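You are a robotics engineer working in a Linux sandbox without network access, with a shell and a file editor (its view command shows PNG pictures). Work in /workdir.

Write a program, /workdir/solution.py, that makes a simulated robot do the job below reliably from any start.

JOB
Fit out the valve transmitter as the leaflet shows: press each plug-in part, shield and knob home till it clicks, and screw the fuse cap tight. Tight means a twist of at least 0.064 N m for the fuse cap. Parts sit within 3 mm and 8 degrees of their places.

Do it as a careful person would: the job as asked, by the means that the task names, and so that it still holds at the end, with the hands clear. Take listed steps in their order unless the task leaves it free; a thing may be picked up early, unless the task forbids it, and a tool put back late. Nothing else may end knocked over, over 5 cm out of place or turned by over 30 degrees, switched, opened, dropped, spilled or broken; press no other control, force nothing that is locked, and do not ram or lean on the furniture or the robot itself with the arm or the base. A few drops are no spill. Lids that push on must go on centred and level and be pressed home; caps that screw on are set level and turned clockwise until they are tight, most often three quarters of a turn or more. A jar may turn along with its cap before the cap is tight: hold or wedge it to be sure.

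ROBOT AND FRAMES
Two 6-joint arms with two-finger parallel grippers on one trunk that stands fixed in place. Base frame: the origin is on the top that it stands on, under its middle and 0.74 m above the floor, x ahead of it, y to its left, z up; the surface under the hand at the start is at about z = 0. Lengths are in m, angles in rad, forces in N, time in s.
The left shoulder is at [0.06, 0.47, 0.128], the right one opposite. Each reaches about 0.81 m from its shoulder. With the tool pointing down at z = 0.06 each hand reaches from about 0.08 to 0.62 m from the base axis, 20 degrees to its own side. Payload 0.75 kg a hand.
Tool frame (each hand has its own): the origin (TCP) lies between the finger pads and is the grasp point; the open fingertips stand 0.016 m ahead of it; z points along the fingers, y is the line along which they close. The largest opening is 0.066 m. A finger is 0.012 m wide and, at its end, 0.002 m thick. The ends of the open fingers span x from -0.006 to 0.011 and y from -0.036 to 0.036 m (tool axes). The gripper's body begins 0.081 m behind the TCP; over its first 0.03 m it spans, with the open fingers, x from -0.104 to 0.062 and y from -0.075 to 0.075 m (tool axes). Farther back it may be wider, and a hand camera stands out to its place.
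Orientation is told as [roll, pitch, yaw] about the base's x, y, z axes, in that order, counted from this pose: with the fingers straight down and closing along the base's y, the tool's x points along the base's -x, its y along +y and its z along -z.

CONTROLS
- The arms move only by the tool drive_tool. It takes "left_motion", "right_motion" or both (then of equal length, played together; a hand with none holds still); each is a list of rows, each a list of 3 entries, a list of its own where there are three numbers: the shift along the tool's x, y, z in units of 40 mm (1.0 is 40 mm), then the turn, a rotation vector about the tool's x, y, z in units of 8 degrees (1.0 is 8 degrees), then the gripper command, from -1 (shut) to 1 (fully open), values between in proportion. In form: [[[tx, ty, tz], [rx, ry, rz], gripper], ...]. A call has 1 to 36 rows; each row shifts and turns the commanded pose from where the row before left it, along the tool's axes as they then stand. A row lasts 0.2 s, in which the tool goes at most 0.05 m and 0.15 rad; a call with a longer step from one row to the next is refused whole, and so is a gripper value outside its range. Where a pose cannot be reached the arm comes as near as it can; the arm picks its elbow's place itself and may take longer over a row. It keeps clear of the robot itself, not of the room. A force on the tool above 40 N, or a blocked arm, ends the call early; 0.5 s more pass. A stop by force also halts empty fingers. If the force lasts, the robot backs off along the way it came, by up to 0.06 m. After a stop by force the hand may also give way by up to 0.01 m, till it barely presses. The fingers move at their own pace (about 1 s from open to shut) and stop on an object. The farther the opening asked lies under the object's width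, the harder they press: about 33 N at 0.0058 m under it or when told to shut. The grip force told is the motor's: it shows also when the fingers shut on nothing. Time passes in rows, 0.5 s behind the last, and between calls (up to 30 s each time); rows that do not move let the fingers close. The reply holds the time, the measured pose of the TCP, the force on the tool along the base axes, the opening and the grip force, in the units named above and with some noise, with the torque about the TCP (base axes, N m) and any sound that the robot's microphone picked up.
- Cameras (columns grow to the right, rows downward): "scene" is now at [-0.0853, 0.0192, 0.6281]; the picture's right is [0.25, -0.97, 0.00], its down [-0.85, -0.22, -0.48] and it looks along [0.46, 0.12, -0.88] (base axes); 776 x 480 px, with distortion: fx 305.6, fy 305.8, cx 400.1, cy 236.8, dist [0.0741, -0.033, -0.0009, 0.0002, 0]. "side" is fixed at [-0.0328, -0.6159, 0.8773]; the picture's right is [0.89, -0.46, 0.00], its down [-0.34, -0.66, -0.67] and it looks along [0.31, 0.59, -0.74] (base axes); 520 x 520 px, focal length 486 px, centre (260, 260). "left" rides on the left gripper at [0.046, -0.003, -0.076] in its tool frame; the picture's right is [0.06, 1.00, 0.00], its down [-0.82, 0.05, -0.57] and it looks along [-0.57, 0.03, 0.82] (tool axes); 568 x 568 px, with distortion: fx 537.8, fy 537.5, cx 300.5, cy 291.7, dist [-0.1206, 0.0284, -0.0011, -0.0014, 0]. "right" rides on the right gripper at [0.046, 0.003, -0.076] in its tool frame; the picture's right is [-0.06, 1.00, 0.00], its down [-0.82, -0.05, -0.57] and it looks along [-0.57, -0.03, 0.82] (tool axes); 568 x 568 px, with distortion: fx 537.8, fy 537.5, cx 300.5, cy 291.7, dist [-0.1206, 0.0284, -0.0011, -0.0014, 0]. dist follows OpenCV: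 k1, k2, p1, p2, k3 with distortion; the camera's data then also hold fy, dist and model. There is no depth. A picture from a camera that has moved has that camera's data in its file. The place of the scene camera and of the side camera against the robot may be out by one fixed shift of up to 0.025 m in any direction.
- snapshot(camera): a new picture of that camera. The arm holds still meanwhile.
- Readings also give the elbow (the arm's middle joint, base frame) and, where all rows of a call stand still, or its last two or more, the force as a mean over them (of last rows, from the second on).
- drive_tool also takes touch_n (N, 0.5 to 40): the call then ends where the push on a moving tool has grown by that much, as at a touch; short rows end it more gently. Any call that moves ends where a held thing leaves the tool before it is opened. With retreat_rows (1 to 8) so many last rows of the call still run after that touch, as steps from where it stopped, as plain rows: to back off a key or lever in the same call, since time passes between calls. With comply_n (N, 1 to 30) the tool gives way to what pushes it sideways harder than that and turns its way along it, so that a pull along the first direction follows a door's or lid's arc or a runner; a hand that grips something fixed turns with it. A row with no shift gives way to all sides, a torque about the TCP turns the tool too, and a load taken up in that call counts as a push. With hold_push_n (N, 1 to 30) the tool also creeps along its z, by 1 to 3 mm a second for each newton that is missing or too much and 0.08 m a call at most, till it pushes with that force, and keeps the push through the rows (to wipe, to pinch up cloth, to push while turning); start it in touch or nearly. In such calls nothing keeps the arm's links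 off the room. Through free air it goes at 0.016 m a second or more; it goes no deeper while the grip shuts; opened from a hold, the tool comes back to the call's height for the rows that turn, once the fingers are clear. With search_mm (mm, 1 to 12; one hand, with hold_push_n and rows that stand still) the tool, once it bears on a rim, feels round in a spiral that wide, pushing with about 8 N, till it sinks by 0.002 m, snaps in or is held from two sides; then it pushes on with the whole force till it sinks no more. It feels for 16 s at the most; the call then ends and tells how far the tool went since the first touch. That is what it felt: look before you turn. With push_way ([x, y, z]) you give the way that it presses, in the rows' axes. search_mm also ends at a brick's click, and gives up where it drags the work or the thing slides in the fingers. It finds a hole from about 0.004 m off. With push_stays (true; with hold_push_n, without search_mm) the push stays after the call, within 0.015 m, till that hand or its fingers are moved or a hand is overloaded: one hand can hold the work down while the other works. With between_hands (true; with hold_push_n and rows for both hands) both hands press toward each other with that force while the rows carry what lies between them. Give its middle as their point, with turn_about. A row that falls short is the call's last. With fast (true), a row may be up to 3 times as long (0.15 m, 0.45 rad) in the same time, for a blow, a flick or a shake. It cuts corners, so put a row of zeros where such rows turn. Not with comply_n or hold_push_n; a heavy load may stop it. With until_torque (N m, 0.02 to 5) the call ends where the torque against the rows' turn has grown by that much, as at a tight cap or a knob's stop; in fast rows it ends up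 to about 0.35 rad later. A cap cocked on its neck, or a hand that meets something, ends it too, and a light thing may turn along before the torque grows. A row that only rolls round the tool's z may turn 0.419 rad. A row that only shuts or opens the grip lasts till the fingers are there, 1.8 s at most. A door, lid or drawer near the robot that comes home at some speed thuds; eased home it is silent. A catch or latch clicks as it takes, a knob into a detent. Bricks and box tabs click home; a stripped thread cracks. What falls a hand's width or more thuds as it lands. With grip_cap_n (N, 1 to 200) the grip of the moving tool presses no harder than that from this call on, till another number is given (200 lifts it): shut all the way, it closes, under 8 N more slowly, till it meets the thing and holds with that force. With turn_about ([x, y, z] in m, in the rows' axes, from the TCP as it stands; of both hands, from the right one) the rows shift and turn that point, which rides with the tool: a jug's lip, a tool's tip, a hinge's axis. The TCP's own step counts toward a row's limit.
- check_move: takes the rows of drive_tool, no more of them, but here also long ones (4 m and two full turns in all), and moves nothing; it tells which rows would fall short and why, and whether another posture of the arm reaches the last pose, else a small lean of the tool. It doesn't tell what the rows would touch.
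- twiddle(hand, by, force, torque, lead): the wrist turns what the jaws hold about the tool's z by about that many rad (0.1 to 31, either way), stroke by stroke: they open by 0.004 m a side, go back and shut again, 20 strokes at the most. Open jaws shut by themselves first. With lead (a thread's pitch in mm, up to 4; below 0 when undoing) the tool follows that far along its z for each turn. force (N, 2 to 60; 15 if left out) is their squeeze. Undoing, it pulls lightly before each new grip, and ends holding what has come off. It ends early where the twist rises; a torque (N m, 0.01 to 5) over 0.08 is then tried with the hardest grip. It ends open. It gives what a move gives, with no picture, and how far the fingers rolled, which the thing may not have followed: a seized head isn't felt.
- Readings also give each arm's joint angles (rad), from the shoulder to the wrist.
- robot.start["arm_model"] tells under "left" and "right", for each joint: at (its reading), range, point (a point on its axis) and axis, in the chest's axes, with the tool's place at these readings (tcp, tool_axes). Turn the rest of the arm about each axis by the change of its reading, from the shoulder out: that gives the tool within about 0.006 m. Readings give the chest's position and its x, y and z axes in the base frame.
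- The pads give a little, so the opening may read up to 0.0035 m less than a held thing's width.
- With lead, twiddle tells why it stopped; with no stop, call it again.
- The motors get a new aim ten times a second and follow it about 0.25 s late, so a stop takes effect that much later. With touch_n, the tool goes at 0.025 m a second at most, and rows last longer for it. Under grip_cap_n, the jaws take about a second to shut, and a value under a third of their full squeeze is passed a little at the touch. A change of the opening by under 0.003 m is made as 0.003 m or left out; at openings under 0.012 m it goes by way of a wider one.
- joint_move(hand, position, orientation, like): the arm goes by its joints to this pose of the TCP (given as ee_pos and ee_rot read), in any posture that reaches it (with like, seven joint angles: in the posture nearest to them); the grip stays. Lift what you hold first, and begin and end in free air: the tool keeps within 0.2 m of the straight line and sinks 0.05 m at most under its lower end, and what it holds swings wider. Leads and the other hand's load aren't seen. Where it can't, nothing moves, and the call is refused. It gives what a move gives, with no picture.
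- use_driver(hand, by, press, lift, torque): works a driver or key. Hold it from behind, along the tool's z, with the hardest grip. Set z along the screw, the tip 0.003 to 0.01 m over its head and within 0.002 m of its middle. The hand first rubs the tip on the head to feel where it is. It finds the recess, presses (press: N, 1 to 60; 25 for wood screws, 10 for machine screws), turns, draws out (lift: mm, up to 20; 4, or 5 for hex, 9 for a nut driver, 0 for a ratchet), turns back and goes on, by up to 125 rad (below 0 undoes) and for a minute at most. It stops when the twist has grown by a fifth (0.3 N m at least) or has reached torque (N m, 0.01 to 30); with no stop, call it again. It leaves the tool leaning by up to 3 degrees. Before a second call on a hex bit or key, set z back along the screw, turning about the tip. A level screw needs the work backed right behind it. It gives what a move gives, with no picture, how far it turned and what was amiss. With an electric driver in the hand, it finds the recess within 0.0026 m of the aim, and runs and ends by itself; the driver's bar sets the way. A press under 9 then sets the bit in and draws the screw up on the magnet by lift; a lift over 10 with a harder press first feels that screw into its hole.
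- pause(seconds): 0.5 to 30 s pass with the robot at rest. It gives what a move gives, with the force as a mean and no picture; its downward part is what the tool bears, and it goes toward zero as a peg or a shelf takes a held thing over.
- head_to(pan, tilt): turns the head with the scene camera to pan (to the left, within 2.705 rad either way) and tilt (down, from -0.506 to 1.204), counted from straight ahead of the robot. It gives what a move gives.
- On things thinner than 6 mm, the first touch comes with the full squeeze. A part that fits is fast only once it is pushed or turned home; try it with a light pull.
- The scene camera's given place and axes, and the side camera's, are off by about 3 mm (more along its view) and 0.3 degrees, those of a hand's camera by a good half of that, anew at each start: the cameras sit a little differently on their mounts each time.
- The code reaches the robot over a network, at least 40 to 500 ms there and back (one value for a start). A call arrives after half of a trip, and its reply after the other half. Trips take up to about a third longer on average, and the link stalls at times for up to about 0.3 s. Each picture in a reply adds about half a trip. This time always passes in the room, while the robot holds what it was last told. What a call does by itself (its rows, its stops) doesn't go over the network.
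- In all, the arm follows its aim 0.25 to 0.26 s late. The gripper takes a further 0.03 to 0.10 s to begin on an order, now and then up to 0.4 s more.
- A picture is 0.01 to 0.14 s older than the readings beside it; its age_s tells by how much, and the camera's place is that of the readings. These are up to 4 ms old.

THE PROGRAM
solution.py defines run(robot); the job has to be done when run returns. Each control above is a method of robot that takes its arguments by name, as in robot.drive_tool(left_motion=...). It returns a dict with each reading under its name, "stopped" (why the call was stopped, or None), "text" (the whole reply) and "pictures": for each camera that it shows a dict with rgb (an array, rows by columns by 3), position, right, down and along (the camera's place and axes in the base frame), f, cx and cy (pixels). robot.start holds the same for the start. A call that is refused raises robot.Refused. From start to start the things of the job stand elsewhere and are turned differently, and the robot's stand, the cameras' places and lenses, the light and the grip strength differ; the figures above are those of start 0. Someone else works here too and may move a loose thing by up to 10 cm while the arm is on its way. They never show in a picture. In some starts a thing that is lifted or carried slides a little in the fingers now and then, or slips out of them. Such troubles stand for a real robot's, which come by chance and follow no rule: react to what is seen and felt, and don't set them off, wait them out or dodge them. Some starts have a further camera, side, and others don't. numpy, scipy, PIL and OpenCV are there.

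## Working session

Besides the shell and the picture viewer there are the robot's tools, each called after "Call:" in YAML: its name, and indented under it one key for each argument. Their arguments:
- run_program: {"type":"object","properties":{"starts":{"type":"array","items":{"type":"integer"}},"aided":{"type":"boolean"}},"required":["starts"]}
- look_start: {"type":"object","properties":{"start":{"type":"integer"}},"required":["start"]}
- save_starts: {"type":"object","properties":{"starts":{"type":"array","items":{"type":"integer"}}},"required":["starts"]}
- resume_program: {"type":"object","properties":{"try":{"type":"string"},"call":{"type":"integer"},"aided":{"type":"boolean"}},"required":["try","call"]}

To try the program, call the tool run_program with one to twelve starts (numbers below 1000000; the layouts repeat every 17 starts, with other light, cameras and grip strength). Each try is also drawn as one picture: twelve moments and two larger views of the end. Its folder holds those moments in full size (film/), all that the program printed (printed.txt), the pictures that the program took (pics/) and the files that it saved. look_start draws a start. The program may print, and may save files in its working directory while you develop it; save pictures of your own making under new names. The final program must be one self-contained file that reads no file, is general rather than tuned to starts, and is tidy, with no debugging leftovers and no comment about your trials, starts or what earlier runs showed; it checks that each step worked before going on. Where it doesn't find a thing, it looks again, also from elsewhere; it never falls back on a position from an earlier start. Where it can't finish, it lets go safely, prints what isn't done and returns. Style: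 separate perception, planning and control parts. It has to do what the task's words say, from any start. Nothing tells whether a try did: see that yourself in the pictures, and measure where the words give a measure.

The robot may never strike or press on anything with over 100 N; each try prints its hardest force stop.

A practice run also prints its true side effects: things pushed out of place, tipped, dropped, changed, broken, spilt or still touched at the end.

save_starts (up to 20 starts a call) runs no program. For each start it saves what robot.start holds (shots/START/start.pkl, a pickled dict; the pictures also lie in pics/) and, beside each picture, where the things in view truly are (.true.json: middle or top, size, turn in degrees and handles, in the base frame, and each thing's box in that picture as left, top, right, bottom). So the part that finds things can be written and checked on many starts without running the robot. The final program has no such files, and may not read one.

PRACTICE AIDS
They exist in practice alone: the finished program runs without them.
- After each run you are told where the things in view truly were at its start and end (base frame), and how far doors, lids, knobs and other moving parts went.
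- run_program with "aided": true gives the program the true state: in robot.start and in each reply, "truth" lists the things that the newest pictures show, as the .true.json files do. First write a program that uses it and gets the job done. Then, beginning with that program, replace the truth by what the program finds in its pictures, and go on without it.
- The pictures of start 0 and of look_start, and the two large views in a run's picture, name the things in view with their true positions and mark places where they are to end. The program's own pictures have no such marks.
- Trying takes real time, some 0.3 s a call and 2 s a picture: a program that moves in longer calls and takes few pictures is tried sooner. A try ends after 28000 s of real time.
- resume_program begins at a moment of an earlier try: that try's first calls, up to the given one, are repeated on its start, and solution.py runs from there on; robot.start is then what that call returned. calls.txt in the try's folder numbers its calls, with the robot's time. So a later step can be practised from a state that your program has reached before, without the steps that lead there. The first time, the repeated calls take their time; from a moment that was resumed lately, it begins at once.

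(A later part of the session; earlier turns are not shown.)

```bash
cd /workdir; for d in runs/054_start*; do echo == $d; grep -E "TRIAL|KNOCK|TROUBLE|^MOVE|OUTCOME|search|examine|STOPPED|END" $d/out.txt | cut -c1-150 | sed 's/  */ /g' | grep -v "^search None" ; done
```

```text
== runs/054_start135
MOVE #117 t=342.1 red crystal lying [ 442.4 -381.9 5.1] right tau -60 [-14. 0. 28.] -> racked [ 283.7 -310.9 10.5] cost 31.338 35.0 35.0 cpu 7
 OUTCOME home [ 283.7 -310.9 10.5]
MOVE #140 t=422.6 red crystal racked [ 283.7 -310.9 22.5] right tau 20 [ 0. 5. 33.] -> fitted [290. 107.1 54. ] cost 12.312 25.0 25.0 cpu 87
TRIAL red crystal new [-1.8 0.2] astray 3.809 11 tilt 0 0.238
TRIAL red crystal new [-0.9 -0.5] astray 2.514 5 tilt 1 0.432
TRIAL red crystal new [0.5 0.2] astray 3.915 5 tilt 1 0.365
TRIAL red crystal new [-0.1 -1.3] astray 3.026 5 tilt 1 0.453
TRIAL red crystal new [ 0.1 -0.1] astray 3.411 8 tilt 1 0.257
TRIAL red crystal old [ 0.9 -1.2] astray 2.448 5 tilt 0 2.452
 OUTCOME silent [290. 107.1 54. ]
MOVE #247 t=632.5 yellow crystal lying [216.2 28.1 4.2] left tau -85 [-14. 0. 18.] -> lying [459.4 538.1 4.5] cost 29.87 35.0 35.0 cpu 114
MOVE #271 t=705.1 yellow crystal lying [466.1 527.3 4.5] left tau 35 [16. 0. 28.] -> fitted [289.6 57.1 54. ] cost 18.286 35.0 35.0 cpu 119
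TRIAL yellow crystal new [-0.3 0.5] astray 3.818 5 tilt 1 0.24
TRIAL yellow crystal new [-0.2 -0.4] astray 3.164 16 tilt 3 0.383
TRIAL yellow crystal new [-0.7 -0.7] astray 3.006 15 tilt 7 1.808
TRIAL yellow crystal new [ 0.1 -0.6] astray 3.159 9 tilt 7 3.059
TRIAL yellow crystal new [-0.1 0.5] astray 2.254 15 tilt 20 0.172
TRIAL yellow crystal old [-0.3 -0.3] astray -0.187 5 tilt 20 5.588
TROUBLE injected
MOVE #381 t=922.8 yellow crystal lying [325.3 528.7 4.5] left tau 35 [16. 0. 28.] -> fitted [289.6 57.1 54. ] cost 18.197 35.0 35.0 cpu 132
 examine yellow crystal 0.911 3
MOVE #388 t=941.5 yellow crystal lying [326.2 514.4 4.6] left tau 35 [16. 0. 28.] -> fitted [289.6 57.1 54. ] cost 20.15 27.0 35.0 cpu 136
 OUTCOME home [289.6 57.1 54. ]
 examine blue crystal 1.048 2
MOVE #426 t=1034.2 blue crystal lying [ 433.2 -205.3 4.9] right tau 100 [14. 0. 5.5] -> lying [ 357.6 -439.5 4.5] cost 40.727 35.0 35.0 cpu 
MOVE #447 t=1108.3 blue crystal lying [ 359.1 -451.3 4.5] right tau -60 [-14. 0. 28.] -> racked [ 284.5 -214.9 10.5] cost 30.094 35.0 35.0 cpu
 OUTCOME home [ 284.5 -214.9 10.5]
KNOCK
 examine small valve 0.987 1
MOVE #481 t=1236.0 blue crystal racked [ 284.5 -214.9 22.5] right tau -10 [ 0. 1. 35.5] -> fitted [289.2 7.1 54. ] cost 11.431 25.0 25.0 cpu 2
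search [ 0.3 -0.2 0. ] 4 {'blue crystal': 1} [('output valve', 'lying', 0.99), ('output valve', 'lying', 0.83), ('coil', 'lying', 1.06), ('shield', '
 examine blue crystal 0.867 3
MOVE #504 t=1331.7 blue crystal racked [ 282.8 -216.8 21.5] right tau 35 [ 0. 11. 30.5] -> fitted [289.2 7.1 54. ] cost 15.064 25.0 25.0 cpu 26
search [ 0.4 -0.5 0. ] 5 {} [('output valve', 'lying', 0.99), ('output valve', 'lying', 0.83), ('coil', 'lying', 1.06), ('shield', 'lying', 1.27), ('
 examine blue crystal 1.067 2
MOVE #542 t=1429.4 blue crystal lying [ 350.8 -465.6 4.8] right tau -60 [-14. 0. 28.] -> racked [ 284.5 -214.9 10.5] cost 30.141 35.0 35.0 cpu
 OUTCOME home [ 284.5 -214.9 10.5]
MOVE #564 t=1502.1 blue crystal racked [ 284.5 -214.9 22.5] right tau -10 [ 0. 1. 35.5] -> fitted [289.2 7.1 54. ] cost 11.431 25.0 25.0 cpu 2
TRIAL blue crystal new [-0.2 0.5] astray 2.691 9 tilt 1 0.276
TRIAL blue crystal new [-0.2 1. ] astray 3.165 11 tilt 1 0.61
TRIAL blue crystal new [-0.8 0.4] astray 3.052 11 tilt 1 0.18
TRIAL blue crystal new [0.8 0.7] astray 3.112 11 tilt 1 0.21
TRIAL blue crystal new [-1.5 0.9] astray 2.986 14 tilt 1 0.64
TRIAL blue crystal old [0.6 1.1] blocked 7.625 8 tilt 1 0.483
 OUTCOME home [289.2 7.1 54. ]
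END #680 1713.5 rss 344 cpu 304
== runs/054_start345
MOVE #109 t=303.5 red crystal lying [ 133.5 -348.2 4.3] right tau -75 [-15. 0. 23.] -> lying [ 386.4 -508.8 4.5] cost 44.779 35.0 35.0 cpu 81
MOVE #134 t=387.2 red crystal lying [ 386.6 -521.1 4.5] right tau 40 [16. 0. 28.] -> racked [ 231.4 -260.8 10.5] cost 32.179 35.0 35.0 cpu 93
 OUTCOME home [ 231.4 -260.8 10.5]
MOVE #158 t=440.9 red crystal racked [ 231.4 -260.8 22.5] right tau -30 [-0. -2. 33.] -> fitted [234.4 157.2 54. ] cost 13.427 25.0 25.0 cpu 102
TRIAL red crystal new [ 0.1 -0.1] astray 2.447 9 tilt 1 0.592
TRIAL red crystal new [-1.3 1.1] astray 2.078 13 tilt 1 0.37
TRIAL red crystal new [-0.4 0.4] astray 3.915 5 tilt 0 0.104
TRIAL red crystal new [ 0.1 -0.4] astray 2.563 8 tilt 0 0.273
TRIAL red crystal new [-0.4 0.3] astray 2.052 7 tilt 0 0.095
TRIAL red crystal old [ 1.1 -0.5] astray 3.041 5 tilt 1 0.225
 OUTCOME home [234.4 157.2 54. ]
MOVE #254 t=601.2 yellow crystal lying [ 148.2 -213.6 3.9] right tau 100 [14. 0. 10.5] -> lying [ 492.4 -450.4 4.5] cost 41.993 35.0 35.0 cpu
MOVE #278 t=674.8 yellow crystal lying [ 485.7 -461. 4.5] right tau 40 [16. 0. 28.] -> racked [ 231.4 -260.8 10.5] cost 31.367 35.0 35.0 cpu 15
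 OUTCOME home [ 231.4 -260.8 10.5]
MOVE #303 t=729.5 yellow crystal racked [ 231.4 -260.8 22.5] right tau -25 [-0. -1. 33.] -> fitted [234.4 107.2 54. ] cost 12.643 25.0 25.0 cpu 164
TRIAL yellow crystal new [-0.2 -0.2] astray 2.728 4 tilt 1 0.124
TRIAL yellow crystal new [ 1. -0.4] astray 3.052 4 tilt 1 0.143
TRIAL yellow crystal new [-1.5 0.8] blocked 6.994 15 tilt 1 0.227
TRIAL yellow crystal new [ 2. -1.1] astray 3.164 8 tilt 0 0.333
TRIAL yellow crystal new [-0.3 -0.3] astray 3.21 4 tilt 0 0.248
TRIAL yellow crystal old [-0. -0.] astray 2.588 5 tilt 0 0.278
TROUBLE injected
search [ 0.3 -0.5 0. ] 3 {} [('output valve', 'lying', 0.99), ('output valve', 'lying', 0.93), ('coil', 'lying', 1.07), ('shield', 'lying', 1.26), ('
MOVE #393 t=885.5 yellow crystal lying [ 280.7 -520.2 3.5] right tau -60 [-14. 0. 28.] -> racked [ 231.4 -164.8 10.5] cost 31.443 35.0 35.0 cp
 OUTCOME home [ 231.4 -164.8 10.5]
MOVE #414 t=933.3 yellow crystal racked [ 231.4 -164.8 22.5] right tau -20 [ 0. 0. 35.5] -> fitted [234.4 107.2 54. ] cost 12.899 25.0 25.0 cpu 
 OUTCOME home [234.4 107.2 54. ]
 examine blue crystal 0.812 2
MOVE #447 t=993.8 blue crystal lying [ 339.8 -272.5 5.4] right tau 90 [13. 0. 8.] -> lying [ 492.4 -450.4 4.5] cost 41.424 35.0 35.0 cpu 221
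MOVE #468 t=1055.2 blue crystal lying [ 486.7 -461.2 4.5] right tau 40 [16. 0. 28.] -> racked [ 231.4 -260.8 10.5] cost 30.858 35.0 35.0 cpu 242
 OUTCOME home [ 231.4 -260.8 10.5]
KNOCK
MOVE #493 t=1116.4 blue crystal racked [ 231.4 -260.8 22.5] right tau -10 [ 0. 1. 35.5] -> fitted [234.4 57.2 54. ] cost 12.165 25.0 25.0 cpu 2
search [ 0.2 -0.3 0. ] 5 {'blue crystal': 1} [('output valve', 'lying', 0.99), ('output valve', 'lying', 0.93), ('coil', 'lying', 1.07), ('shield', '
 examine blue crystal 0.939 3
MOVE #519 t=1199.2 blue crystal racked [ 232.8 -263.7 20.7] right tau -50 [-5. 0. 35.5] -> racked [ 231.4 -260.8 10.5] cost 30.323 35.0 35.0 cp
search [ 0.3 -0.5 0. ] 3 {} [('output valve', 'lying', 0.99), ('output valve', 'lying', 0.93), ('coil', 'lying', 1.07), ('shield', 'lying', 1.26), ('
MOVE #548 t=1268.1 blue crystal lying [ 266.6 -521.6 3.8] right tau -60 [-14. 0. 28.] -> racked [ 231.4 -212.8 10.5] cost 30.801 35.0 35.0 cpu
 OUTCOME home [ 231.4 -212.8 10.5]
MOVE #570 t=1326.5 blue crystal racked [ 231.4 -212.8 22.5] right tau -10 [ 0. 1. 35.5] -> fitted [234.4 57.2 54. ] cost 12.216 25.0 25.0 cpu 3
TRIAL blue crystal new [-0.6 -0.2] astray 2.841 5 tilt 1 0.134
TRIAL blue crystal new [0.2 0.4] astray 3.057 7 tilt 1 0.276
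TRIAL blue crystal new [0.9 0.3] astray 3.522 4 tilt 1 0.184
TRIAL blue crystal new [-0.2 0.1] astray 3.552 11 tilt 1 0.438
TRIAL blue crystal new [ 0.6 -1.2] astray 3.057 4 tilt 0 0.187
TRIAL blue crystal old [0.3 0.4] blocked 7.197 8 tilt 2 1.153
 OUTCOME home [234.4 57.2 54. ]
END #657 1470.0 rss 337 cpu 340
== runs/054_start349
 examine red crystal 0.984 2
MOVE #114 t=355.4 red crystal lying [ 426.9 -139.1 5.4] right tau 100 [14. 0. 5.5] -> lying [ 387.1 -532.1 4.5] cost 42.836 35.0 35.0 cpu 83
MOVE #135 t=413.4 red crystal lying [ 386.7 -520. 4.5] right tau 40 [16. 0. 28.] -> racked [ 231.2 -260.7 10.5] cost 31.962 35.0 35.0 cpu 96
 OUTCOME home [ 231.2 -260.7 10.5]
MOVE #158 t=462.3 red crystal racked [ 231.2 -260.7 22.5] right tau -30 [-0. -2. 33.] -> fitted [232.7 157.3 54. ] cost 13.216 25.0 25.0 cpu 105
TRIAL red crystal new [-0.1 -0.4] astray 2.664 4 tilt 1 0.296
TRIAL red crystal new [ 0.5 -0.1] astray 3.092 5 tilt 1 0.095
TRIAL red crystal new [ 1.1 -0. ] astray 2.446 7 tilt 1 0.347
TRIAL red crystal new [-1.2 0.8] astray 2.792 12 tilt 1 0.302
TRIAL red crystal new [-0.9 0.6] astray 2.886 8 tilt 1 0.429
TRIAL red crystal old [-0.2 -0.4] astray 2.641 8 tilt 1 0.33
 OUTCOME home [232.7 157.3 54. ]
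MOVE #250 t=612.8 yellow crystal lying [ 408.3 -236.3 4.8] right tau -60 [-14. 0. 28.] -> racked [ 231. -212.7 10.5] cost 31.71 35.0 35.0 cpu
 OUTCOME home [ 231. -212.7 10.5]
MOVE #273 t=671.2 yellow crystal racked [ 231. -212.7 22.5] right tau -25 [-0. -1. 33.] -> fitted [232.9 107.3 54. ] cost 12.577 25.0 25.0 cpu 138
TRIAL yellow crystal new [1.3 1.2] astray 3.191 4 tilt 1 0.263
TRIAL yellow crystal new [0.5 0.6] astray 2.342 4 tilt 1 0.274
TRIAL yellow crystal new [ 0.5 -1.2] astray 2.887 7 tilt 1 0.15
TRIAL yellow crystal new [ 0.9 -0.1] astray 2.588 6 tilt 1 0.167
TRIAL yellow crystal new [ 0.2 -0.5] astray 2.746 5 tilt 1 0.031
TRIAL yellow crystal old [ 0.3 -0. ] astray 2.878 7 tilt 1 0.169
TROUBLE injected
search [ 0.3 -0.4 0. ] 4 {} [('output valve', 'lying', 0.97), ('output valve', 'lying', 0.9), ('coil', 'lying', 1.02), ('shield', 'lying', 1.23), ('s
MOVE #359 t=821.1 yellow crystal lying [ 337.4 -386.4 4.1] right tau -60 [-14. 0. 28.] -> racked [ 231. -212.7 10.5] cost 31.339 35.0 35.0 cp
 OUTCOME home [ 231. -212.7 10.5]
MOVE #382 t=877.9 yellow crystal racked [ 231. -212.7 22.5] right tau -25 [-0. -1. 33.] -> fitted [232.9 107.3 54. ] cost 12.577 25.0 25.0 cpu 169
 OUTCOME home [232.9 107.3 54. ]
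MOVE #410 t=923.4 blue crystal lying [ 361.4 -164.2 4.4] right tau 40 [16. 0. 28.] -> racked [ 231.2 -260.7 10.5] cost 30.757 35.0 35.0 cpu 196
 OUTCOME home [ 231.2 -260.7 10.5]
KNOCK
MOVE #438 t=996.8 blue crystal racked [ 231.2 -260.7 22.5] right tau -10 [ 0. 1. 35.5] -> fitted [233. 57.3 54. ] cost 12.017 25.0 25.0 cpu 20
search [ 0.2 -0.3 0. ] 5 {'blue crystal': 1} [('output valve', 'lying', 0.97), ('output valve', 'lying', 0.9), ('coil', 'lying', 1.02), ('shield', 'l
 examine blue crystal 1.014 3
MOVE #464 t=1086.4 blue crystal racked [ 233.1 -260.9 17.7] right tau -30 [-11. 0. 33.] -> racked [ 231.2 -260.7 10.5] cost 32.652 35.0 35.0 cp
search [ 0.3 -0.4 0. ] 5 {} [('output valve', 'lying', 0.97), ('output valve', 'lying', 0.9), ('coil', 'lying', 1.02), ('shield', 'lying', 1.23), ('s
 examine blue crystal 1.053 2
MOVE #500 t=1184.0 blue crystal lying [ 341. -372.2 5.1] right tau -60 [-14. 0. 28.] -> racked [ 231.2 -260.7 10.5] cost 30.841 35.0 35.0 cpu
 OUTCOME home [ 231.2 -260.7 10.5]
MOVE #521 t=1242.2 blue crystal racked [ 231.2 -260.7 22.5] right tau -10 [ 0. 1. 35.5] -> fitted [233. 57.3 54. ] cost 12.017 25.0 25.0 cpu 2
TRIAL blue crystal new [-0.1 0.2] astray 3.289 7 tilt 2 0.497
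TRIAL blue crystal new [-0.2 0.8] astray 3.123 7 tilt 2 0.247
TRIAL blue crystal new [-0. -0.7] astray 2.951 4 tilt 2 0.594
TRIAL blue crystal new [-0.8 -1.5] astray 3.13 5 tilt 2 0.508
TRIAL blue crystal new [0.8 0. ] astray 2.832 6 tilt 1 0.262
TRIAL blue crystal old [0.1 0.3] astray 2.63 6 tilt 1 0.207
 OUTCOME home [233. 57.3 54. ]
END #606 1379.4 rss 338 cpu 306
== runs/054_start350
 examine red crystal 1.014 2
MOVE #119 t=350.2 red crystal lying [ 213.8 -275.6 5.3] right tau -60 [-14. 0. 28.] -> racked [ 282.9 -212.3 10.5] cost 31.996 35.0 35.0 cpu 7
 OUTCOME home [ 282.9 -212.3 10.5]
MOVE #142 t=408.3 red crystal racked [ 282.9 -212.3 22.5] right tau -25 [-0. -1. 33.] -> fitted [281.8 109.7 54. ] cost 12.312 25.0 25.0 cpu 85
TRIAL red crystal new [1.1 0.1] astray 3.142 7 tilt 0 0.083
TRIAL red crystal new [-1.1 -0.3] astray 2.8 5 tilt 0 0.078
TRIAL red crystal new [ 0.2 -1.3] astray 5.09 5 tilt 1 0.192
TRIAL red crystal new [ 0.8 -0.1] astray 3.562 8 tilt 1 3.228
TRIAL red crystal new [ 0.7 -0.6] astray 3.894 5 tilt 2 0.201
TRIAL red crystal old [0.7 0.5] astray 3.693 4 tilt 3 0.566
 OUTCOME silent [281.8 109.7 54. ]
 STOPPED stopped in row 3 (left hand): the force on the tool passed its limit at 40 N (the readings are from after the stop); the commanded pose is 
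MOVE #244 t=574.0 red crystal racked [281.8 109.7 66. ] right tau -25 [-0. -1. 33.] -> racked [ 282.9 -212.3 10.5] cost 28.32 25.0 25.0 cpu 115
search [ 0.4 -0.5 0. ] 4 {} [('output valve', 'lying', 1.06), ('output valve', 'lying', 1.02), ('coil', 'lying', 0.94), ('shield', 'lying', 1.18), ('
MOVE #277 t=668.9 red crystal lying [ 436.2 -475.3 5.1] right tau -60 [-14. 0. 28.] -> racked [ 282.9 -212.3 10.5] cost 31.295 35.0 35.0 cpu 1
 OUTCOME home [ 282.9 -212.3 10.5]
MOVE #299 t=725.2 red crystal racked [ 282.9 -212.3 22.5] right tau -25 [-0. -1. 33.] -> fitted [281.8 109.7 54. ] cost 12.312 25.0 25.0 cpu 138
 OUTCOME home [281.8 109.7 54. ]
MOVE #327 t=771.4 yellow crystal lying [ 469.7 -412.6 4.9] right tau 40 [16. 0. 28.] -> racked [ 284.1 -308.3 10.5] cost 30.353 35.0 35.0 cpu 16
 OUTCOME home [ 284.1 -308.3 10.5]
MOVE #351 t=840.6 yellow crystal racked [ 284.1 -308.3 22.5] right tau -10 [ 0. 1. 35.5] -> fitted [282.4 59.7 54. ] cost 11.647 25.0 25.0 cpu 
TRIAL yellow crystal new [ 0.9 -0.2] astray 2.726 5 tilt 1 0.271
TRIAL yellow crystal new [ 0.7 -0.3] astray 3.01 6 tilt 1 0.088
TRIAL yellow crystal new [0.7 0.6] astray 3.168 9 tilt 1 0.311
TRIAL yellow crystal new [-0.1 -0.2] astray 3.369 8 tilt 1 0.362
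TRIAL yellow crystal new [-1.1 0.7] astray 3.498 11 tilt 0 0.309
TRIAL yellow crystal old [-1. 1.2] blocked 7.956 8 tilt 2 2.013
TROUBLE injected
search [ 0.4 -0.5 0. ] 5 {} [('output valve', 'lying', 1.06), ('output valve', 'lying', 1.02), ('coil', 'lying', 0.94), ('shield', 'lying', 1.18), ('
MOVE #453 t=1017.8 yellow crystal lying [ 408.1 -460.6 3.5] right tau -60 [-14. 0. 28.] -> racked [ 282.9 -212.3 10.5] cost 30.298 35.0 35.0 c
 OUTCOME home [ 282.9 -212.3 10.5]
MOVE #477 t=1079.2 yellow crystal racked [ 282.9 -212.3 22.5] right tau -10 [ 0. 1. 35.5] -> fitted [282.4 59.7 54. ] cost 11.647 25.0 25.0 cpu
 OUTCOME home [282.4 59.7 54. ]
MOVE #508 t=1132.4 blue crystal lying [ 273.1 -487. 4.8] right tau -60 [-14. 0. 28.] -> racked [ 282.9 -212.3 10.5] cost 30.108 35.0 35.0 cpu
 OUTCOME home [ 282.9 -212.3 10.5]
KNOCK
 examine small valve 0.966 1
MOVE #541 t=1247.0 blue crystal racked [ 282.9 -212.3 22.5] right tau -10 [ 0. 1. 35.5] -> fitted [283.1 9.7 54. ] cost 11.397 25.0 25.0 cpu 2
search [ 0.3 -0.2 0. ] 4 {'blue crystal': 1} [('output valve', 'lying', 1.06), ('output valve', 'lying', 1.02), ('coil', 'lying', 0.94), ('shield', '
 examine blue crystal 0.877 3
MOVE #570 t=1366.2 blue crystal racked [ 284.2 -215. 17.4] right tau 15 [13. 0. 33.] -> fitted [283.1 9.7 54. ] cost 19.386 35.0 35.0 cpu 311
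search [ 0.4 -0.5 0. ] 5 {} [('output valve', 'lying', 1.06), ('output valve', 'lying', 1.02), ('coil', 'lying', 0.94), ('shield', 'lying', 1.18), ('
MOVE #603 t=1427.9 blue crystal lying [ 401.1 -467. 4.3] right tau -60 [-14. 0. 28.] -> racked [ 282.9 -212.3 10.5] cost 30.545 35.0 35.0 cpu
 OUTCOME home [ 282.9 -212.3 10.5]
MOVE #626 t=1501.3 blue crystal racked [ 282.9 -212.3 22.5] right tau -10 [ 0. 1. 35.5] -> fitted [283.1 9.7 54. ] cost 11.397 25.0 25.0 cpu 3
TRIAL blue crystal new [-0.4 0.1] astray 3.106 6 tilt 2 0.151
TRIAL blue crystal new [0.5 0.8] astray 3.939 9 tilt 2 0.571
TRIAL blue crystal new [0.2 0.2] astray 3.397 8 tilt 1 0.103
TRIAL blue crystal new [-0.7 1.1] astray 3.547 16 tilt 1 0.099
TRIAL blue crystal new [1.3 0.7] astray 3.935 10 tilt 0 0.413
TRIAL blue crystal old [-1.1 1.2] blocked 7.032 8 tilt 3 2.992
 OUTCOME home [283.1 9.7 54. ]
END #731 1665.3 rss 350 cpu 358
```

```bash
cd /workdir && awk '/TRIAL red crystal old/{f=1} f{print} /^MOVE #244/{exit}' runs/054_start350/out.txt | grep -v settle | cut -c1-190 | sed 's/  */ /g'; echo; awk '/TRIAL red crystal old/{f=1} f{print} /^MOVE #247/{exit}' runs/054_start135/out.txt | grep -v settle | cut -c1-190 | sed 's/  */ /g'; grep -n "TRUE" runs/054_start350/out.txt | head -14 | sed 's/  */ /g'
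```

```text
TRIAL red crystal old [0.7 0.5] astray 3.693 4 tilt 3 0.566
 hover [-0.2 0.3 7.8 -1.1 1.8 -2.2]
 sink 0 [ 0.2 0.1 3.6 3.9 -0.9 -0.8] [-0.3 -0.9 -1.1]
 sink 0 [ 0.5 0.6 3.6 6. -3.6 -1.9] [ 4.6 10.6 6.9]
 sink 3 [ 0.4 0.7 3.6 6.8 -4.6 4.7] [1.7 4. 9.2]
 sink 6 [ 0.1 0.2 3.5 4.7 -1.9 5.8] [-1.7 -3.6 8.6]
 sink 9 [ 0.1 0.2 3.5 4.7 -1.9 5.8] [ 3.1 5.9 14.3]
 sink 12 [ 0.1 0.3 3.6 6.8 -4.6 4.8] [ 0.1 2.1 12.4]
 sink 15 [-0.1 -0. 3.6 5.7 -2.8 6.5] [-2. -1.4 11.4]
 sink 18 [-0.2 -0.2 3.5 4.7 -2.8 5.5] [ 4.1 8.7 19.9]
 sink 21 [-0.2 -0.1 3.4 4.7 -2.8 5.5] [ 3. 10.7 23.1]
 sink 24 [-0.3 0.1 3.2 6.7 -2.7 5.5] [ 5.2 13.5 26.2]
 OUTCOME silent [281.8 109.7 54. ]
 let go
travel right 3 None [-1.5 3.9 -9.6 -0.6 4. -6.2]
travel left 2 None [-2.3 1.8 -4.7 3.4 4.5 -5.2]
 press left [[-100. -1.3 0. ]
 [ -1.3 100. 0. ]
 [ 0. 0. -100. ]]
 press 0 [-0. -0.2 -0.4 -1. -1.7 0.5] [ 1.4 -1.4 4.6]
 press 6 [-0.5 -0.8 -1.6 -6. -1.8 0.3] [ 1.6 -5.4 9.7]
 press 6 [-0.7 -1.2 -2.1 -8. 0.1 2.2] [ 2.5 -5.3 10.2]
 press 12 [ -1.1 -1.9 -2.5 -11. -0. 2.1] [ 3.8 -7.5 15.8]
 press 18 [ -1.2 -2.3 -3.3 -12.9 -2.1 2.1] [ 5.2 -11.3 21.6]
 press 24 [ -2.9 -4. -5.5 -22. -0.4 1.8] [ 3.5 -12.8 23.2]
 press 24 [ -3.2 -4.3 -5.8 -22. -1.3 -0.2] [ 2.9 -12.6 22.4]
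 press 30 [ -4. -5.3 -6.8 -25. -2.4 -2.3] [ 3.7 -15.4 27.8]
 press 30 [ -3.8 -5.1 -7.7 -22.9 -2.4 -1.3] [ 4.1 -13. 35.2]
 STOPPED stopped in row 3 (left hand): the force on the tool passed its limit at 40 N (the readings are from after the stop); the commanded pose is now the measured one
MOVE #244 t=574.0 red crystal racked [281.8 109.7 66. ] right tau -25 [-0. -1. 33.] -> racked [ 282.9 -212.3 10.5] cost 28.32 25.0 25.0 cpu 115

TRIAL red crystal old [ 0.9 -1.2] astray 2.448 5 tilt 0 2.452
 hover [-0.7 -0.2 11.4 0.6 1.3 1.1]
 sink 0 [-1.1 -2. 7.5 -4.4 3.3 -1.4] [3.3 6.1 1.7]
 sink 0 [ -0.5 -1.6 7.2 -13.4 3.6 -4.1] [0.6 1.4 0.9]
 sway 3 [ 0.9 2.4 4.5 -1.5 1.2 1.8] [ 8.5 14.6 1.1]
 sink 3 [ 0.9 2.4 4.5 -1.5 1.2 1.8] [ 8.5 14.6 1.1]
 sink 3 [ 0.5 2.1 2.7 -4.4 3.1 1.2] [-0.7 -1.8 6.9]
 sink 3 [ 0.3 1.9 2.4 -4.5 3.1 -0.8] [ 3.6 5.5 12. ]
 sink 6 [ 0.1 1.7 2.5 -7.5 1.5 -4. ] [0.7 0.8 8.7]
 sink 9 [ 0.2 1.9 2.5 -7.6 -1.4 1.3] [-2.5 -3.8 6.8]
 sink 12 [ 0.2 2. 2.5 -3.6 -1.5 1.1] [-1.8 -2.8 9. ]
 sink 15 [ 0.1 2.2 2.1 -6.5 1.4 -0.9] [ 4.3 8.4 18.2]
 sink 18 [ 0.1 2.2 2. -8.5 1.4 0.1] [ 0.4 1.9 16.5]
 sink 21 [ 0.3 2.4 0.8 -7.4 3.2 1.4] [ 5.6 11.4 23.6]
 sink 21 [ 0.3 2.4 -0.3 -9.4 4.1 2.1] [ 6.1 14.4 24.7]
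 sink 21 [ 0.2 2.6 -0.3 -9.5 3.2 1.5] [ 1.1 2.5 18. ]
 sink 24 [ 0. 3. -1.4 -10.5 3.2 -0.4] [ 6.5 12.6 29.1]
 sink 24 [ 0.2 3.1 -1.5 -10.5 1.4 0.5] [ 1.1 3. 23.1]
 OUTCOME silent [290. 107.1 54. ]
 let go
travel right 3 None [ 1.5 1.9 -1.8 -3.7 -1.8 1.9]
travel left 2 None [ 5.9 -5.1 5.2 -2.9 0.5 6. ]
 press left [[-100. 0.8 0. ]
 [ 0.8 100. 0. ]
 [ 0. 0. -100. ]]
 press 0 [-0.3 0.4 2.9 -2.8 -3. -3.1] [-2.7 1.3 4. ]
 press 6 [-0.2 0.2 2.7 -4.8 -2.9 -3.2] [-0.3 0.3 11.3]
 press 12 [-0.2 0.3 2.6 -4.8 -2.9 -3.2] [ 2.3 -2.8 16.4]
 HEARD snap
 press 18 [-0. 0.4 1.3 -3. -4.9 -3.6] [ 1.5 -1.7 20.3]
STEP 17 yellow crystal #247 clicks 0
MOVE #247 t=632.5 yellow crystal lying [216.2 28.1 4.2] left tau -85 [-14. 0. 18.] -> lying [459.4 538.1 4.5] cost 29.87 35.0 35.0 cpu 114
81: TRUE pre #121 [-0.2 -1.1 -0.1] (90, 41.0) 90.012
89: TRUE ref #130 [-0.8 -0.8 0.2] (90, 40.0) 90.013
92: TRUE held #132 [ 0.1 -0.6 0. ] (90, 40.0) 89.914
96: TRUE held #135 [ 0.8 -3. 0. ] (1, -104.0) 0.273
108: TRUE pre #145 [ 0.7 -1.5 -1.3] (0, -104.0) 1.42
114: TRUE ref #153 [ 0.1 -1. -1.2] (1, -104.0) 1.243
117: TRUE held #155 [ 0.2 -1.8 -1. ] (2, -104.0) 1.459
121: TRUE held #157 [ 3.3 -0.9 -1.5] (0, -90.0) 0.076
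131: TRUE held #166 [ 4. -1.6 -1.8] (0, -90.0) 0.083
139: TRUE held #174 [ 4.4 -2.1 -0.8] (0, -90.0) 0.078
147: TRUE held #182 [ 3.8 -1.7 -1.3] (1, -90.0) 0.192
158: TRUE held #193 [ 4.7 -6. 1.5] (1, -90.0) 3.228
166: TRUE held #201 [ 3.6 -4.8 2.4] (2, -90.0) 0.201
173: TRUE held #208 [ 3.9 -4. 2.4] (3, -90.0) 0.566
```

```bash
cd /workdir && cat src/j_hold.py
```

```text
# ======================================================================
# Perception: how a part sits in the fingers
# ======================================================================

IN_HAND = (0.0012, 0.0012, 0.0005, 0.01, 0.01)
FIRM_TWIST, LOOSE_TWIST = 0.005, 0.02
HAND_SLACK = np.array([0.0001] * 3 + [0.0005] * 3)
SLIDES = np.stack(np.meshgrid(*[np.arange(-12, 12.1, 0.5) * MM] * 2), -1).reshape(-1, 2)
TWISTS = np.arange(-12, 12.1, 1.5) * DEG


def finger_plane(tool):
    """A frame between the pads, in whose x-y plane a held part can slide."""
    return tool @ shift(z=0.007) @ spin(X, np.pi / 2)


def squeezed(kind, held):
    """A part's pose in the tool frame once the pads have squared it up and brought it to the middle."""
    centre = (held @ (0, 0, inverse(held)[Z, 3], 1))[:3]
    if kind.is_round:
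        held = aligned(held, Z, unit(held[:3, Z] * (1, 0, 1)), centre)
    else:
        across = np.abs(held[Y, :3]).argmax()
        held = aligned(held, across, np.array([0, np.sign(held[Y, across]), 0]), centre)
    return shift(y=-centre[Y]) @ held


def is_gripped_amiss(kind, picture, tool, pose):
    """Whether a part that has just been gripped looks to be well away from a pose, along the gap between the fingers."""
    way, steps = unit(np.cross(tool[:3, Y], UP)), np.arange(-45, 46)
    scores = np.array([outline_match(kind, [picture], [shift(*step * MM * way) @ pose], ()) for step in steps])
    return scores[np.abs(steps) >= 10].max() > 1.25 * scores[np.abs(steps) <= 1].max()


class FineEdges:
    """For eight directions, how far edges stand out from those round them, in the straightened picture at half size."""

    def __init__(self, picture):
        tones, blocked = (cv2.undistort(image, picture.lens, picture.distortion)
                          for image in (picture.tones, picture.blocked.astype(np.uint8)))
        tones = cv2.resize(tones, None, fx=0.5, fy=0.5, interpolation=cv2.INTER_AREA)
        gx, gy = cv2.Sobel(tones, -1, 1, 0) / 8, cv2.Sobel(tones, -1, 0, 1) / 8
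        maps = []
        for angle in np.arange(8) * np.pi / 8:
            c, s = np.float32(np.cos(angle)), np.float32(np.sin(angle))
            ends = [(round(4 + way * c), round(4 + way * s)) for way in (-3, 3)]
            stroke = cv2.line(np.zeros((9, 9), np.float32), *ends, 1.0)
            across = np.linalg.norm(cv2.filter2D(c * gy - s * gx, -1, stroke / stroke.sum()), axis=2)
            edge = np.maximum(across - 1.2 * cv2.blur(np.linalg.norm(c * gx + s * gy, axis=2), (3, 3)), 0)
            edge /= edge + 4
            maps.append(cv2.GaussianBlur(edge, (0, 0), 0.7) - cv2.GaussianBlur(edge, (0, 0), 3))
        self.maps = np.array(maps) * np.pad(blocked[6:-6:2, 6:-6:2] == 0, 3)
        self.focal, self.centre = picture.lens[0, 0] / 2, picture.lens[:2, 2] / 2 - 0.25

    def on_part(self, kind, view):
        """The clearest edges on a part at a pose in the camera's frame: points on it, directions and weights."""
        strengths = self.maps.max(0)
        rows, columns = np.nonzero(strengths > 0.08)
        rays = np.c_[(np.c_[columns, rows] - self.centre) / self.focal, np.ones(len(rows))]
        depth, nearest, least = (np.full(len(rays), 0.02) for _ in range(3))
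        for _ in range(30):
            distance = np.min([solid.distance(rays * depth[:, None]) for solid in part_solids(kind, view)], axis=0)
            nearest, least = np.where(distance < least, depth, nearest), np.minimum(distance, least)
            depth = depth + np.clip(distance, 0, 0.02) / 1.2
        strengths, ways = strengths[rows, columns], self.maps.argmax(0)[rows, columns]
        kept = np.flatnonzero(least < 0.0007)
        kept = kept[np.argsort(-strengths[kept])]
        kept = kept[np.sort(np.unique(np.c_[rows, columns][kept] // 3, axis=0, return_index=True)[1])][:350]
        weights = strengths[kept] / np.sqrt(np.bincount(ways[kept], strengths[kept], 8)[ways[kept]] + 1)
        return move_points(inverse(view), rays[kept] * nearest[kept, None]), ways[kept], weights / (weights.sum() + 0.5)

    def match(self, points, ways, weights):
        """How well each set of points (m, n, 3) in the camera's frame lies on edges that run the given ways."""
        cells = points[..., :2] * (np.float32(self.focal) / points[..., 2:]) + np.float32(self.centre + 0.5)
        cells = np.clip(cells, 0, self.maps.shape[1] - 1).astype(np.int32)
        return self.maps[ways, cells[..., 1], cells[..., 0]] @ weights


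class Hold:
    """A part's pose in the tool frame, followed from picture to picture by the edges that it showed last."""

    def __init__(self, kind, picture, tool, guesses):
        self.kind = kind
        fits = [self.fit(picture, tool, tool @ squeezed(kind, guess)) for guess in guesses]
        self.adopt(picture, FineEdges(picture), tool, max(fits, key=lambda fit: fit[1])[0])

    def fit(self, picture, tool, guess, is_disturbed=False):
        twist = LOOSE_TWIST if is_disturbed or self.kind.name == "output valve" else FIRM_TWIST     # which is heavy
        prior = pose_prior(self.kind, guess, finger_plane(tool), (*IN_HAND, twist))
        pose = fit_views([picture], self.kind.outline, guess, prior, (2, 1.4, 1), (), HAND_SLACK)[1][0]
        evidence = mean_evidence(picture, self.kind.outline, pose)
        trace("   in hand", evidence, to_vector(inverse(guess) @ pose) * 1e3)
        return pose if evidence > LEAST_EVIDENCE else guess, evidence

    def adopt(self, picture, edges, tool, pose):
        self.pose = inverse(tool) @ pose
        points, _, tangents = edge_samples(picture, self.kind.outline, pose)
        self.outline = points, direction_bins(tangents), np.full(len(points), 1 / (len(points) + 15))
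        self.imprint = edges.on_part(self.kind, inverse(picture.pose) @ pose)

    def follow(self, picture, tool, was_pushed):
        """Takes in a new picture, in which the part may have slid or twisted; the more likely so after a push."""
        edges, plane, into = FineEdges(picture), finger_plane(tool), inverse(picture.pose)
        twisted = plane @ spin(Z, TWISTS) @ inverse(plane) @ tool @ self.pose
        slides = np.float32(SLIDES @ (into @ plane)[:3, :2].T)[:, None]
        outline, imprint = (np.array([edges.match(np.float32(seen) + slides, ways, weights)
                                      for seen in move_points(into @ twisted, points)])
                            for points, ways, weights in (self.outline, self.imprint))
        far, unmoved = np.linalg.norm(SLIDES, axis=1) / MM, (len(TWISTS) // 2, len(SLIDES) // 2)
        outline[unmoved] = outline[unmoved[0], far < 1.2].max()     # the last fit may have been a little off
        scores = outline + imprint
        doubts = 0.012 * np.abs(TWISTS[:, None]) / DEG + 0.004 * far + (0.1 if was_pushed else 0.38)
        doubts[unmoved] = 0
        twist, slide = np.unravel_index((scores / max(scores.max(), 0.2) - doubts).argmax(), scores.shape)
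        trace("   slide", TWISTS[twist] / DEG, SLIDES[slide] * 1e3, scores[twist, slide], scores[unmoved], scores.max(), "down", -tool[2, [0, 2]])
        guess = shift(*plane[:3, :2] @ SLIDES[slide]) @ twisted[twist]
        self.adopt(picture, edges, tool, self.fit(picture, tool, guess, was_pushed or (twist, slide) != unmoved)[0])
```

```bash
cd /workdir; export OMP_NUM_THREADS=1; cat dev/xt.py; python dev/xt.py "relay" runs/04[1-9]_start* runs/053_start* | cut -c1-260 | tail -50
```

```text
import sys,re,numpy as np
def vec(s):return np.array([float(x) for x in re.search(r'\[([^\]]*)\]',s).group(1).split()])
pat=sys.argv[1]
for d in sys.argv[2:]:
    mv=None;S=[];out=[]
    for l in open(d+'/out.txt'):
        if l.startswith('MOVE'):
            mv=l if re.search(pat,l) and '-> fitted' in l else None;S=[];pre=None;ev=0;ch=None;T=''
        if not mv:continue
        if 'in hand' in l:ev=float(l.split()[2])
        if ' chassis' in l:ch=l.split(']')[0].split('[')[1],l.split()[-1]
        if 'hover' in l:hv=vec(l);S=[]
        if ' sink' in l:S.append((int(l.split()[1]),vec(l)))
        if "OUTCOME" in l and S and len(pat)>8:print(d.split("start")[1],mv.split()[3][:3],l.split()[1][:4],"%.1f,%.1f,%.1f"%tuple(hv[:3]),*["|%d %.1f,%.1f,%.1f"%(f,*v[:3]) for f,v in S])
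        elif "OUTCOME" in l and S:
            m=re.search(r't=\S+ (\w+) \w* ?(lying|racked|standing).*(left|right) tau (-?\d+)',mv);op=mv.split('cost')[1].split()[2]
            print(d[5:8],d.split('start')[1],m.group(1)[:3],m.group(2)[:3],m.group(3)[0],'tau',m.group(4),'op',op[:2],'ev %.2f'%ev,l.split()[1][:5],'hov %.1f %.1f'%tuple(hv[:2]),'end %.1f %.1f %.1f'%tuple(S[-1][1][:3]),'F',S[-1][0],'n',ch[1])
041 19 rel lyi l tau 50 op 44 ev 0.72 home hov 0.0 0.1 end 0.3 -0.2 -0.6 F 15 n 154
041 46 rel lyi l tau 40 op 44 ev 0.70 home hov 0.1 0.7 end 0.3 0.5 -1.1 F 18 n 148
041 49 rel lyi l tau 50 op 44 ev 0.69 block hov 0.3 -0.1 end 0.1 -0.3 4.0 F 15 n 143
041 49 rel lyi l tau 50 op 44 ev 0.68 home hov -0.1 -0.1 end 0.3 -0.3 0.2 F 15 n 145
041 50 rel lyi l tau 45 op 44 ev 0.67 home hov -0.2 -0.1 end -0.3 -0.5 -0.5 F 15 n 149
041 82 rel lyi l tau 35 op 44 ev 0.53 home hov -0.5 0.2 end -0.3 0.1 -0.4 F 18 n 109
041 99 rel lyi l tau 35 op 44 ev 0.73 block hov 0.1 0.4 end 0.1 -0.3 3.9 F 15 n 118
041 99 rel lyi l tau 35 op 44 ev 0.73 home hov -0.3 0.3 end -0.3 0.2 0.2 F 15 n 127
042 103 rel lyi l tau 40 op 44 ev 0.66 home hov 0.2 -0.2 end 0.1 -0.2 -0.6 F 18 n 149
042 105 rel lyi l tau 40 op 44 ev 0.64 block hov 0.1 0.3 end 0.4 0.2 3.9 F 15 n 137
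042 105 rel lyi l tau 40 op 44 ev 0.66 home hov 0.3 0.2 end 0.4 0.3 0.1 F 18 n 138
042 106 rel lyi l tau 35 op 44 ev 0.61 silen hov -0.5 -0.1 end -4.5 -0.1 -2.9 F 24 n 126
042 106 rel rac l tau -10 op 44 ev 0.60 home hov 0.3 0.2 end 0.5 0.2 0.5 F 15 n 102
042 107 rel lyi l tau 35 op 44 ev 0.52 home hov -0.2 0.1 end -0.3 0.2 -0.3 F 18 n 133
042 109 rel lyi l tau 45 op 44 ev 0.72 block hov -0.3 0.1 end -0.3 -0.0 3.9 F 15 n 149
042 109 rel lyi l tau 45 op 44 ev 0.71 home hov -0.0 -0.1 end -0.0 -0.1 -0.2 F 15 n 144
042 110 rel lyi l tau 40 op 44 ev 0.69 home hov 0.5 0.0 end 0.4 -0.4 -0.1 F 18 n 142
042 111 rel lyi l tau 35 op 44 ev 0.56 block hov 0.0 -0.0 end -0.1 -0.1 4.2 F 15 n 124
042 111 rel lyi l tau 35 op 44 ev 0.55 home hov -0.2 -0.1 end -0.1 -0.3 -0.1 F 15 n 125
043 121 rel lyi l tau 50 op 44 ev 0.68 home hov -0.4 -0.1 end -0.2 -0.1 -0.1 F 18 n 148
043 125 rel lyi l tau 35 op 44 ev 0.63 home hov 0.0 0.4 end 0.3 -0.1 0.2 F 15 n 120
043 129 rel lyi l tau 45 op 44 ev 0.69 home hov 0.0 0.1 end 0.3 -0.0 -0.6 F 18 n 138
043 130 rel lyi l tau 40 op 44 ev 0.69 home hov -0.7 0.4 end -0.9 -0.1 -0.1 F 18 n 158
043 131 rel lyi l tau 40 op 44 ev 0.69 home hov 0.1 0.0 end 0.1 -0.1 -0.5 F 18 n 141
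043 132 rel lyi l tau 50 op 44 ev 0.71 home hov -0.1 0.4 end 0.1 0.2 -0.5 F 18 n 147
043 133 rel lyi l tau 35 op 44 ev 0.61 block hov 0.6 0.3 end 0.7 0.1 4.3 F 15 n 121
043 133 rel lyi l tau 35 op 44 ev 0.66 home hov 1.0 0.4 end 0.9 0.4 0.5 F 15 n 127
047 119 rel lyi l tau 45 op 44 ev 0.67 home hov -0.2 0.3 end 0.1 0.1 -0.0 F 18 n 141
047 134 rel lyi l tau 50 op 44 ev 0.69 home hov -0.1 -0.0 end -0.1 -0.3 0.9 F 15 n 145
047 135 rel lyi l tau 45 op 44 ev 0.72 home hov -0.3 -0.1 end -0.5 -0.1 -0.3 F 18 n 160
047 137 rel lyi l tau 40 op 44 ev 0.69 home hov 0.1 0.2 end 0.2 -0.2 -0.6 F 18 n 149
047 139 rel lyi l tau 40 op 44 ev 0.68 block hov -0.1 0.2 end 0.1 0.0 4.2 F 15 n 140
047 139 rel lyi l tau 40 op 44 ev 0.68 home hov -0.0 0.4 end -0.1 0.3 0.0 F 18 n 144
047 140 rel lyi l tau 35 op 44 ev 0.58 home hov -0.3 -0.7 end -0.9 0.0 -10.8 F 12 n 164
047 143 rel lyi l tau 45 op 44 ev 0.67 home hov -0.5 0.0 end -0.3 0.0 -0.1 F 18 n 145
053 342 rel lyi l tau 50 op 44 ev 0.70 block hov 0.0 -0.2 end -0.0 -0.1 4.3 F 15 n 131
053 342 rel lyi l tau 50 op 44 ev 0.69 home hov -0.3 0.1 end 0.2 -0.3 -0.1 F 15 n 134
053 345 rel lyi l tau 35 op 44 ev 0.57 block hov 0.1 0.3 end 0.4 0.4 4.4 F 15 n 114
053 345 rel lyi l tau 35 op 44 ev 0.54 home hov 0.0 0.2 end 0.2 0.1 1.3 F 15 n 114
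053 346 rel lyi l tau 35 op 44 ev 0.57 block hov 0.1 -0.0 end 0.2 -0.2 4.2 F 15 n 124
053 346 rel lyi l tau 35 op 44 ev 0.56 home hov -0.0 -0.1 end 0.3 -0.2 0.6 F 18 n 121
053 348 rel lyi l tau 40 op 44 ev 0.56 home hov 0.2 0.3 end -0.3 -0.3 -9.2 F 24 n 155
053 349 rel lyi l tau 35 op 44 ev 0.56 home hov -0.2 0.3 end -0.3 -0.1 -0.4 F 18 n 126
053 350 rel lyi l tau 45 op 44 ev 0.67 home hov -0.3 -0.2 end 0.1 0.1 -0.8 F 18 n 141
053 351 rel lyi l tau 40 op 44 ev 0.68 home hov -0.0 0.2 end -0.2 -0.0 -0.8 F 15 n 143
053 354 rel lyi l tau 35 op 44 ev 0.70 block hov 1.0 0.4 end 1.5 1.9 9.1 F 15 n 119
053 354 rel lyi l tau 35 op 44 ev 0.69 block hov 0.7 0.4 end 2.4 -0.2 4.6 F 18 n 121
053 354 rel lyi l tau 35 op 44 ev 0.68 silen hov 0.4 0.4 end 5.2 0.2 0.6 F 24 n 135
053 354 rel rac l tau -10 op 44 ev 0.59 home hov 0.6 0.3 end 0.4 0.0 0.2 F 15 n 102
```

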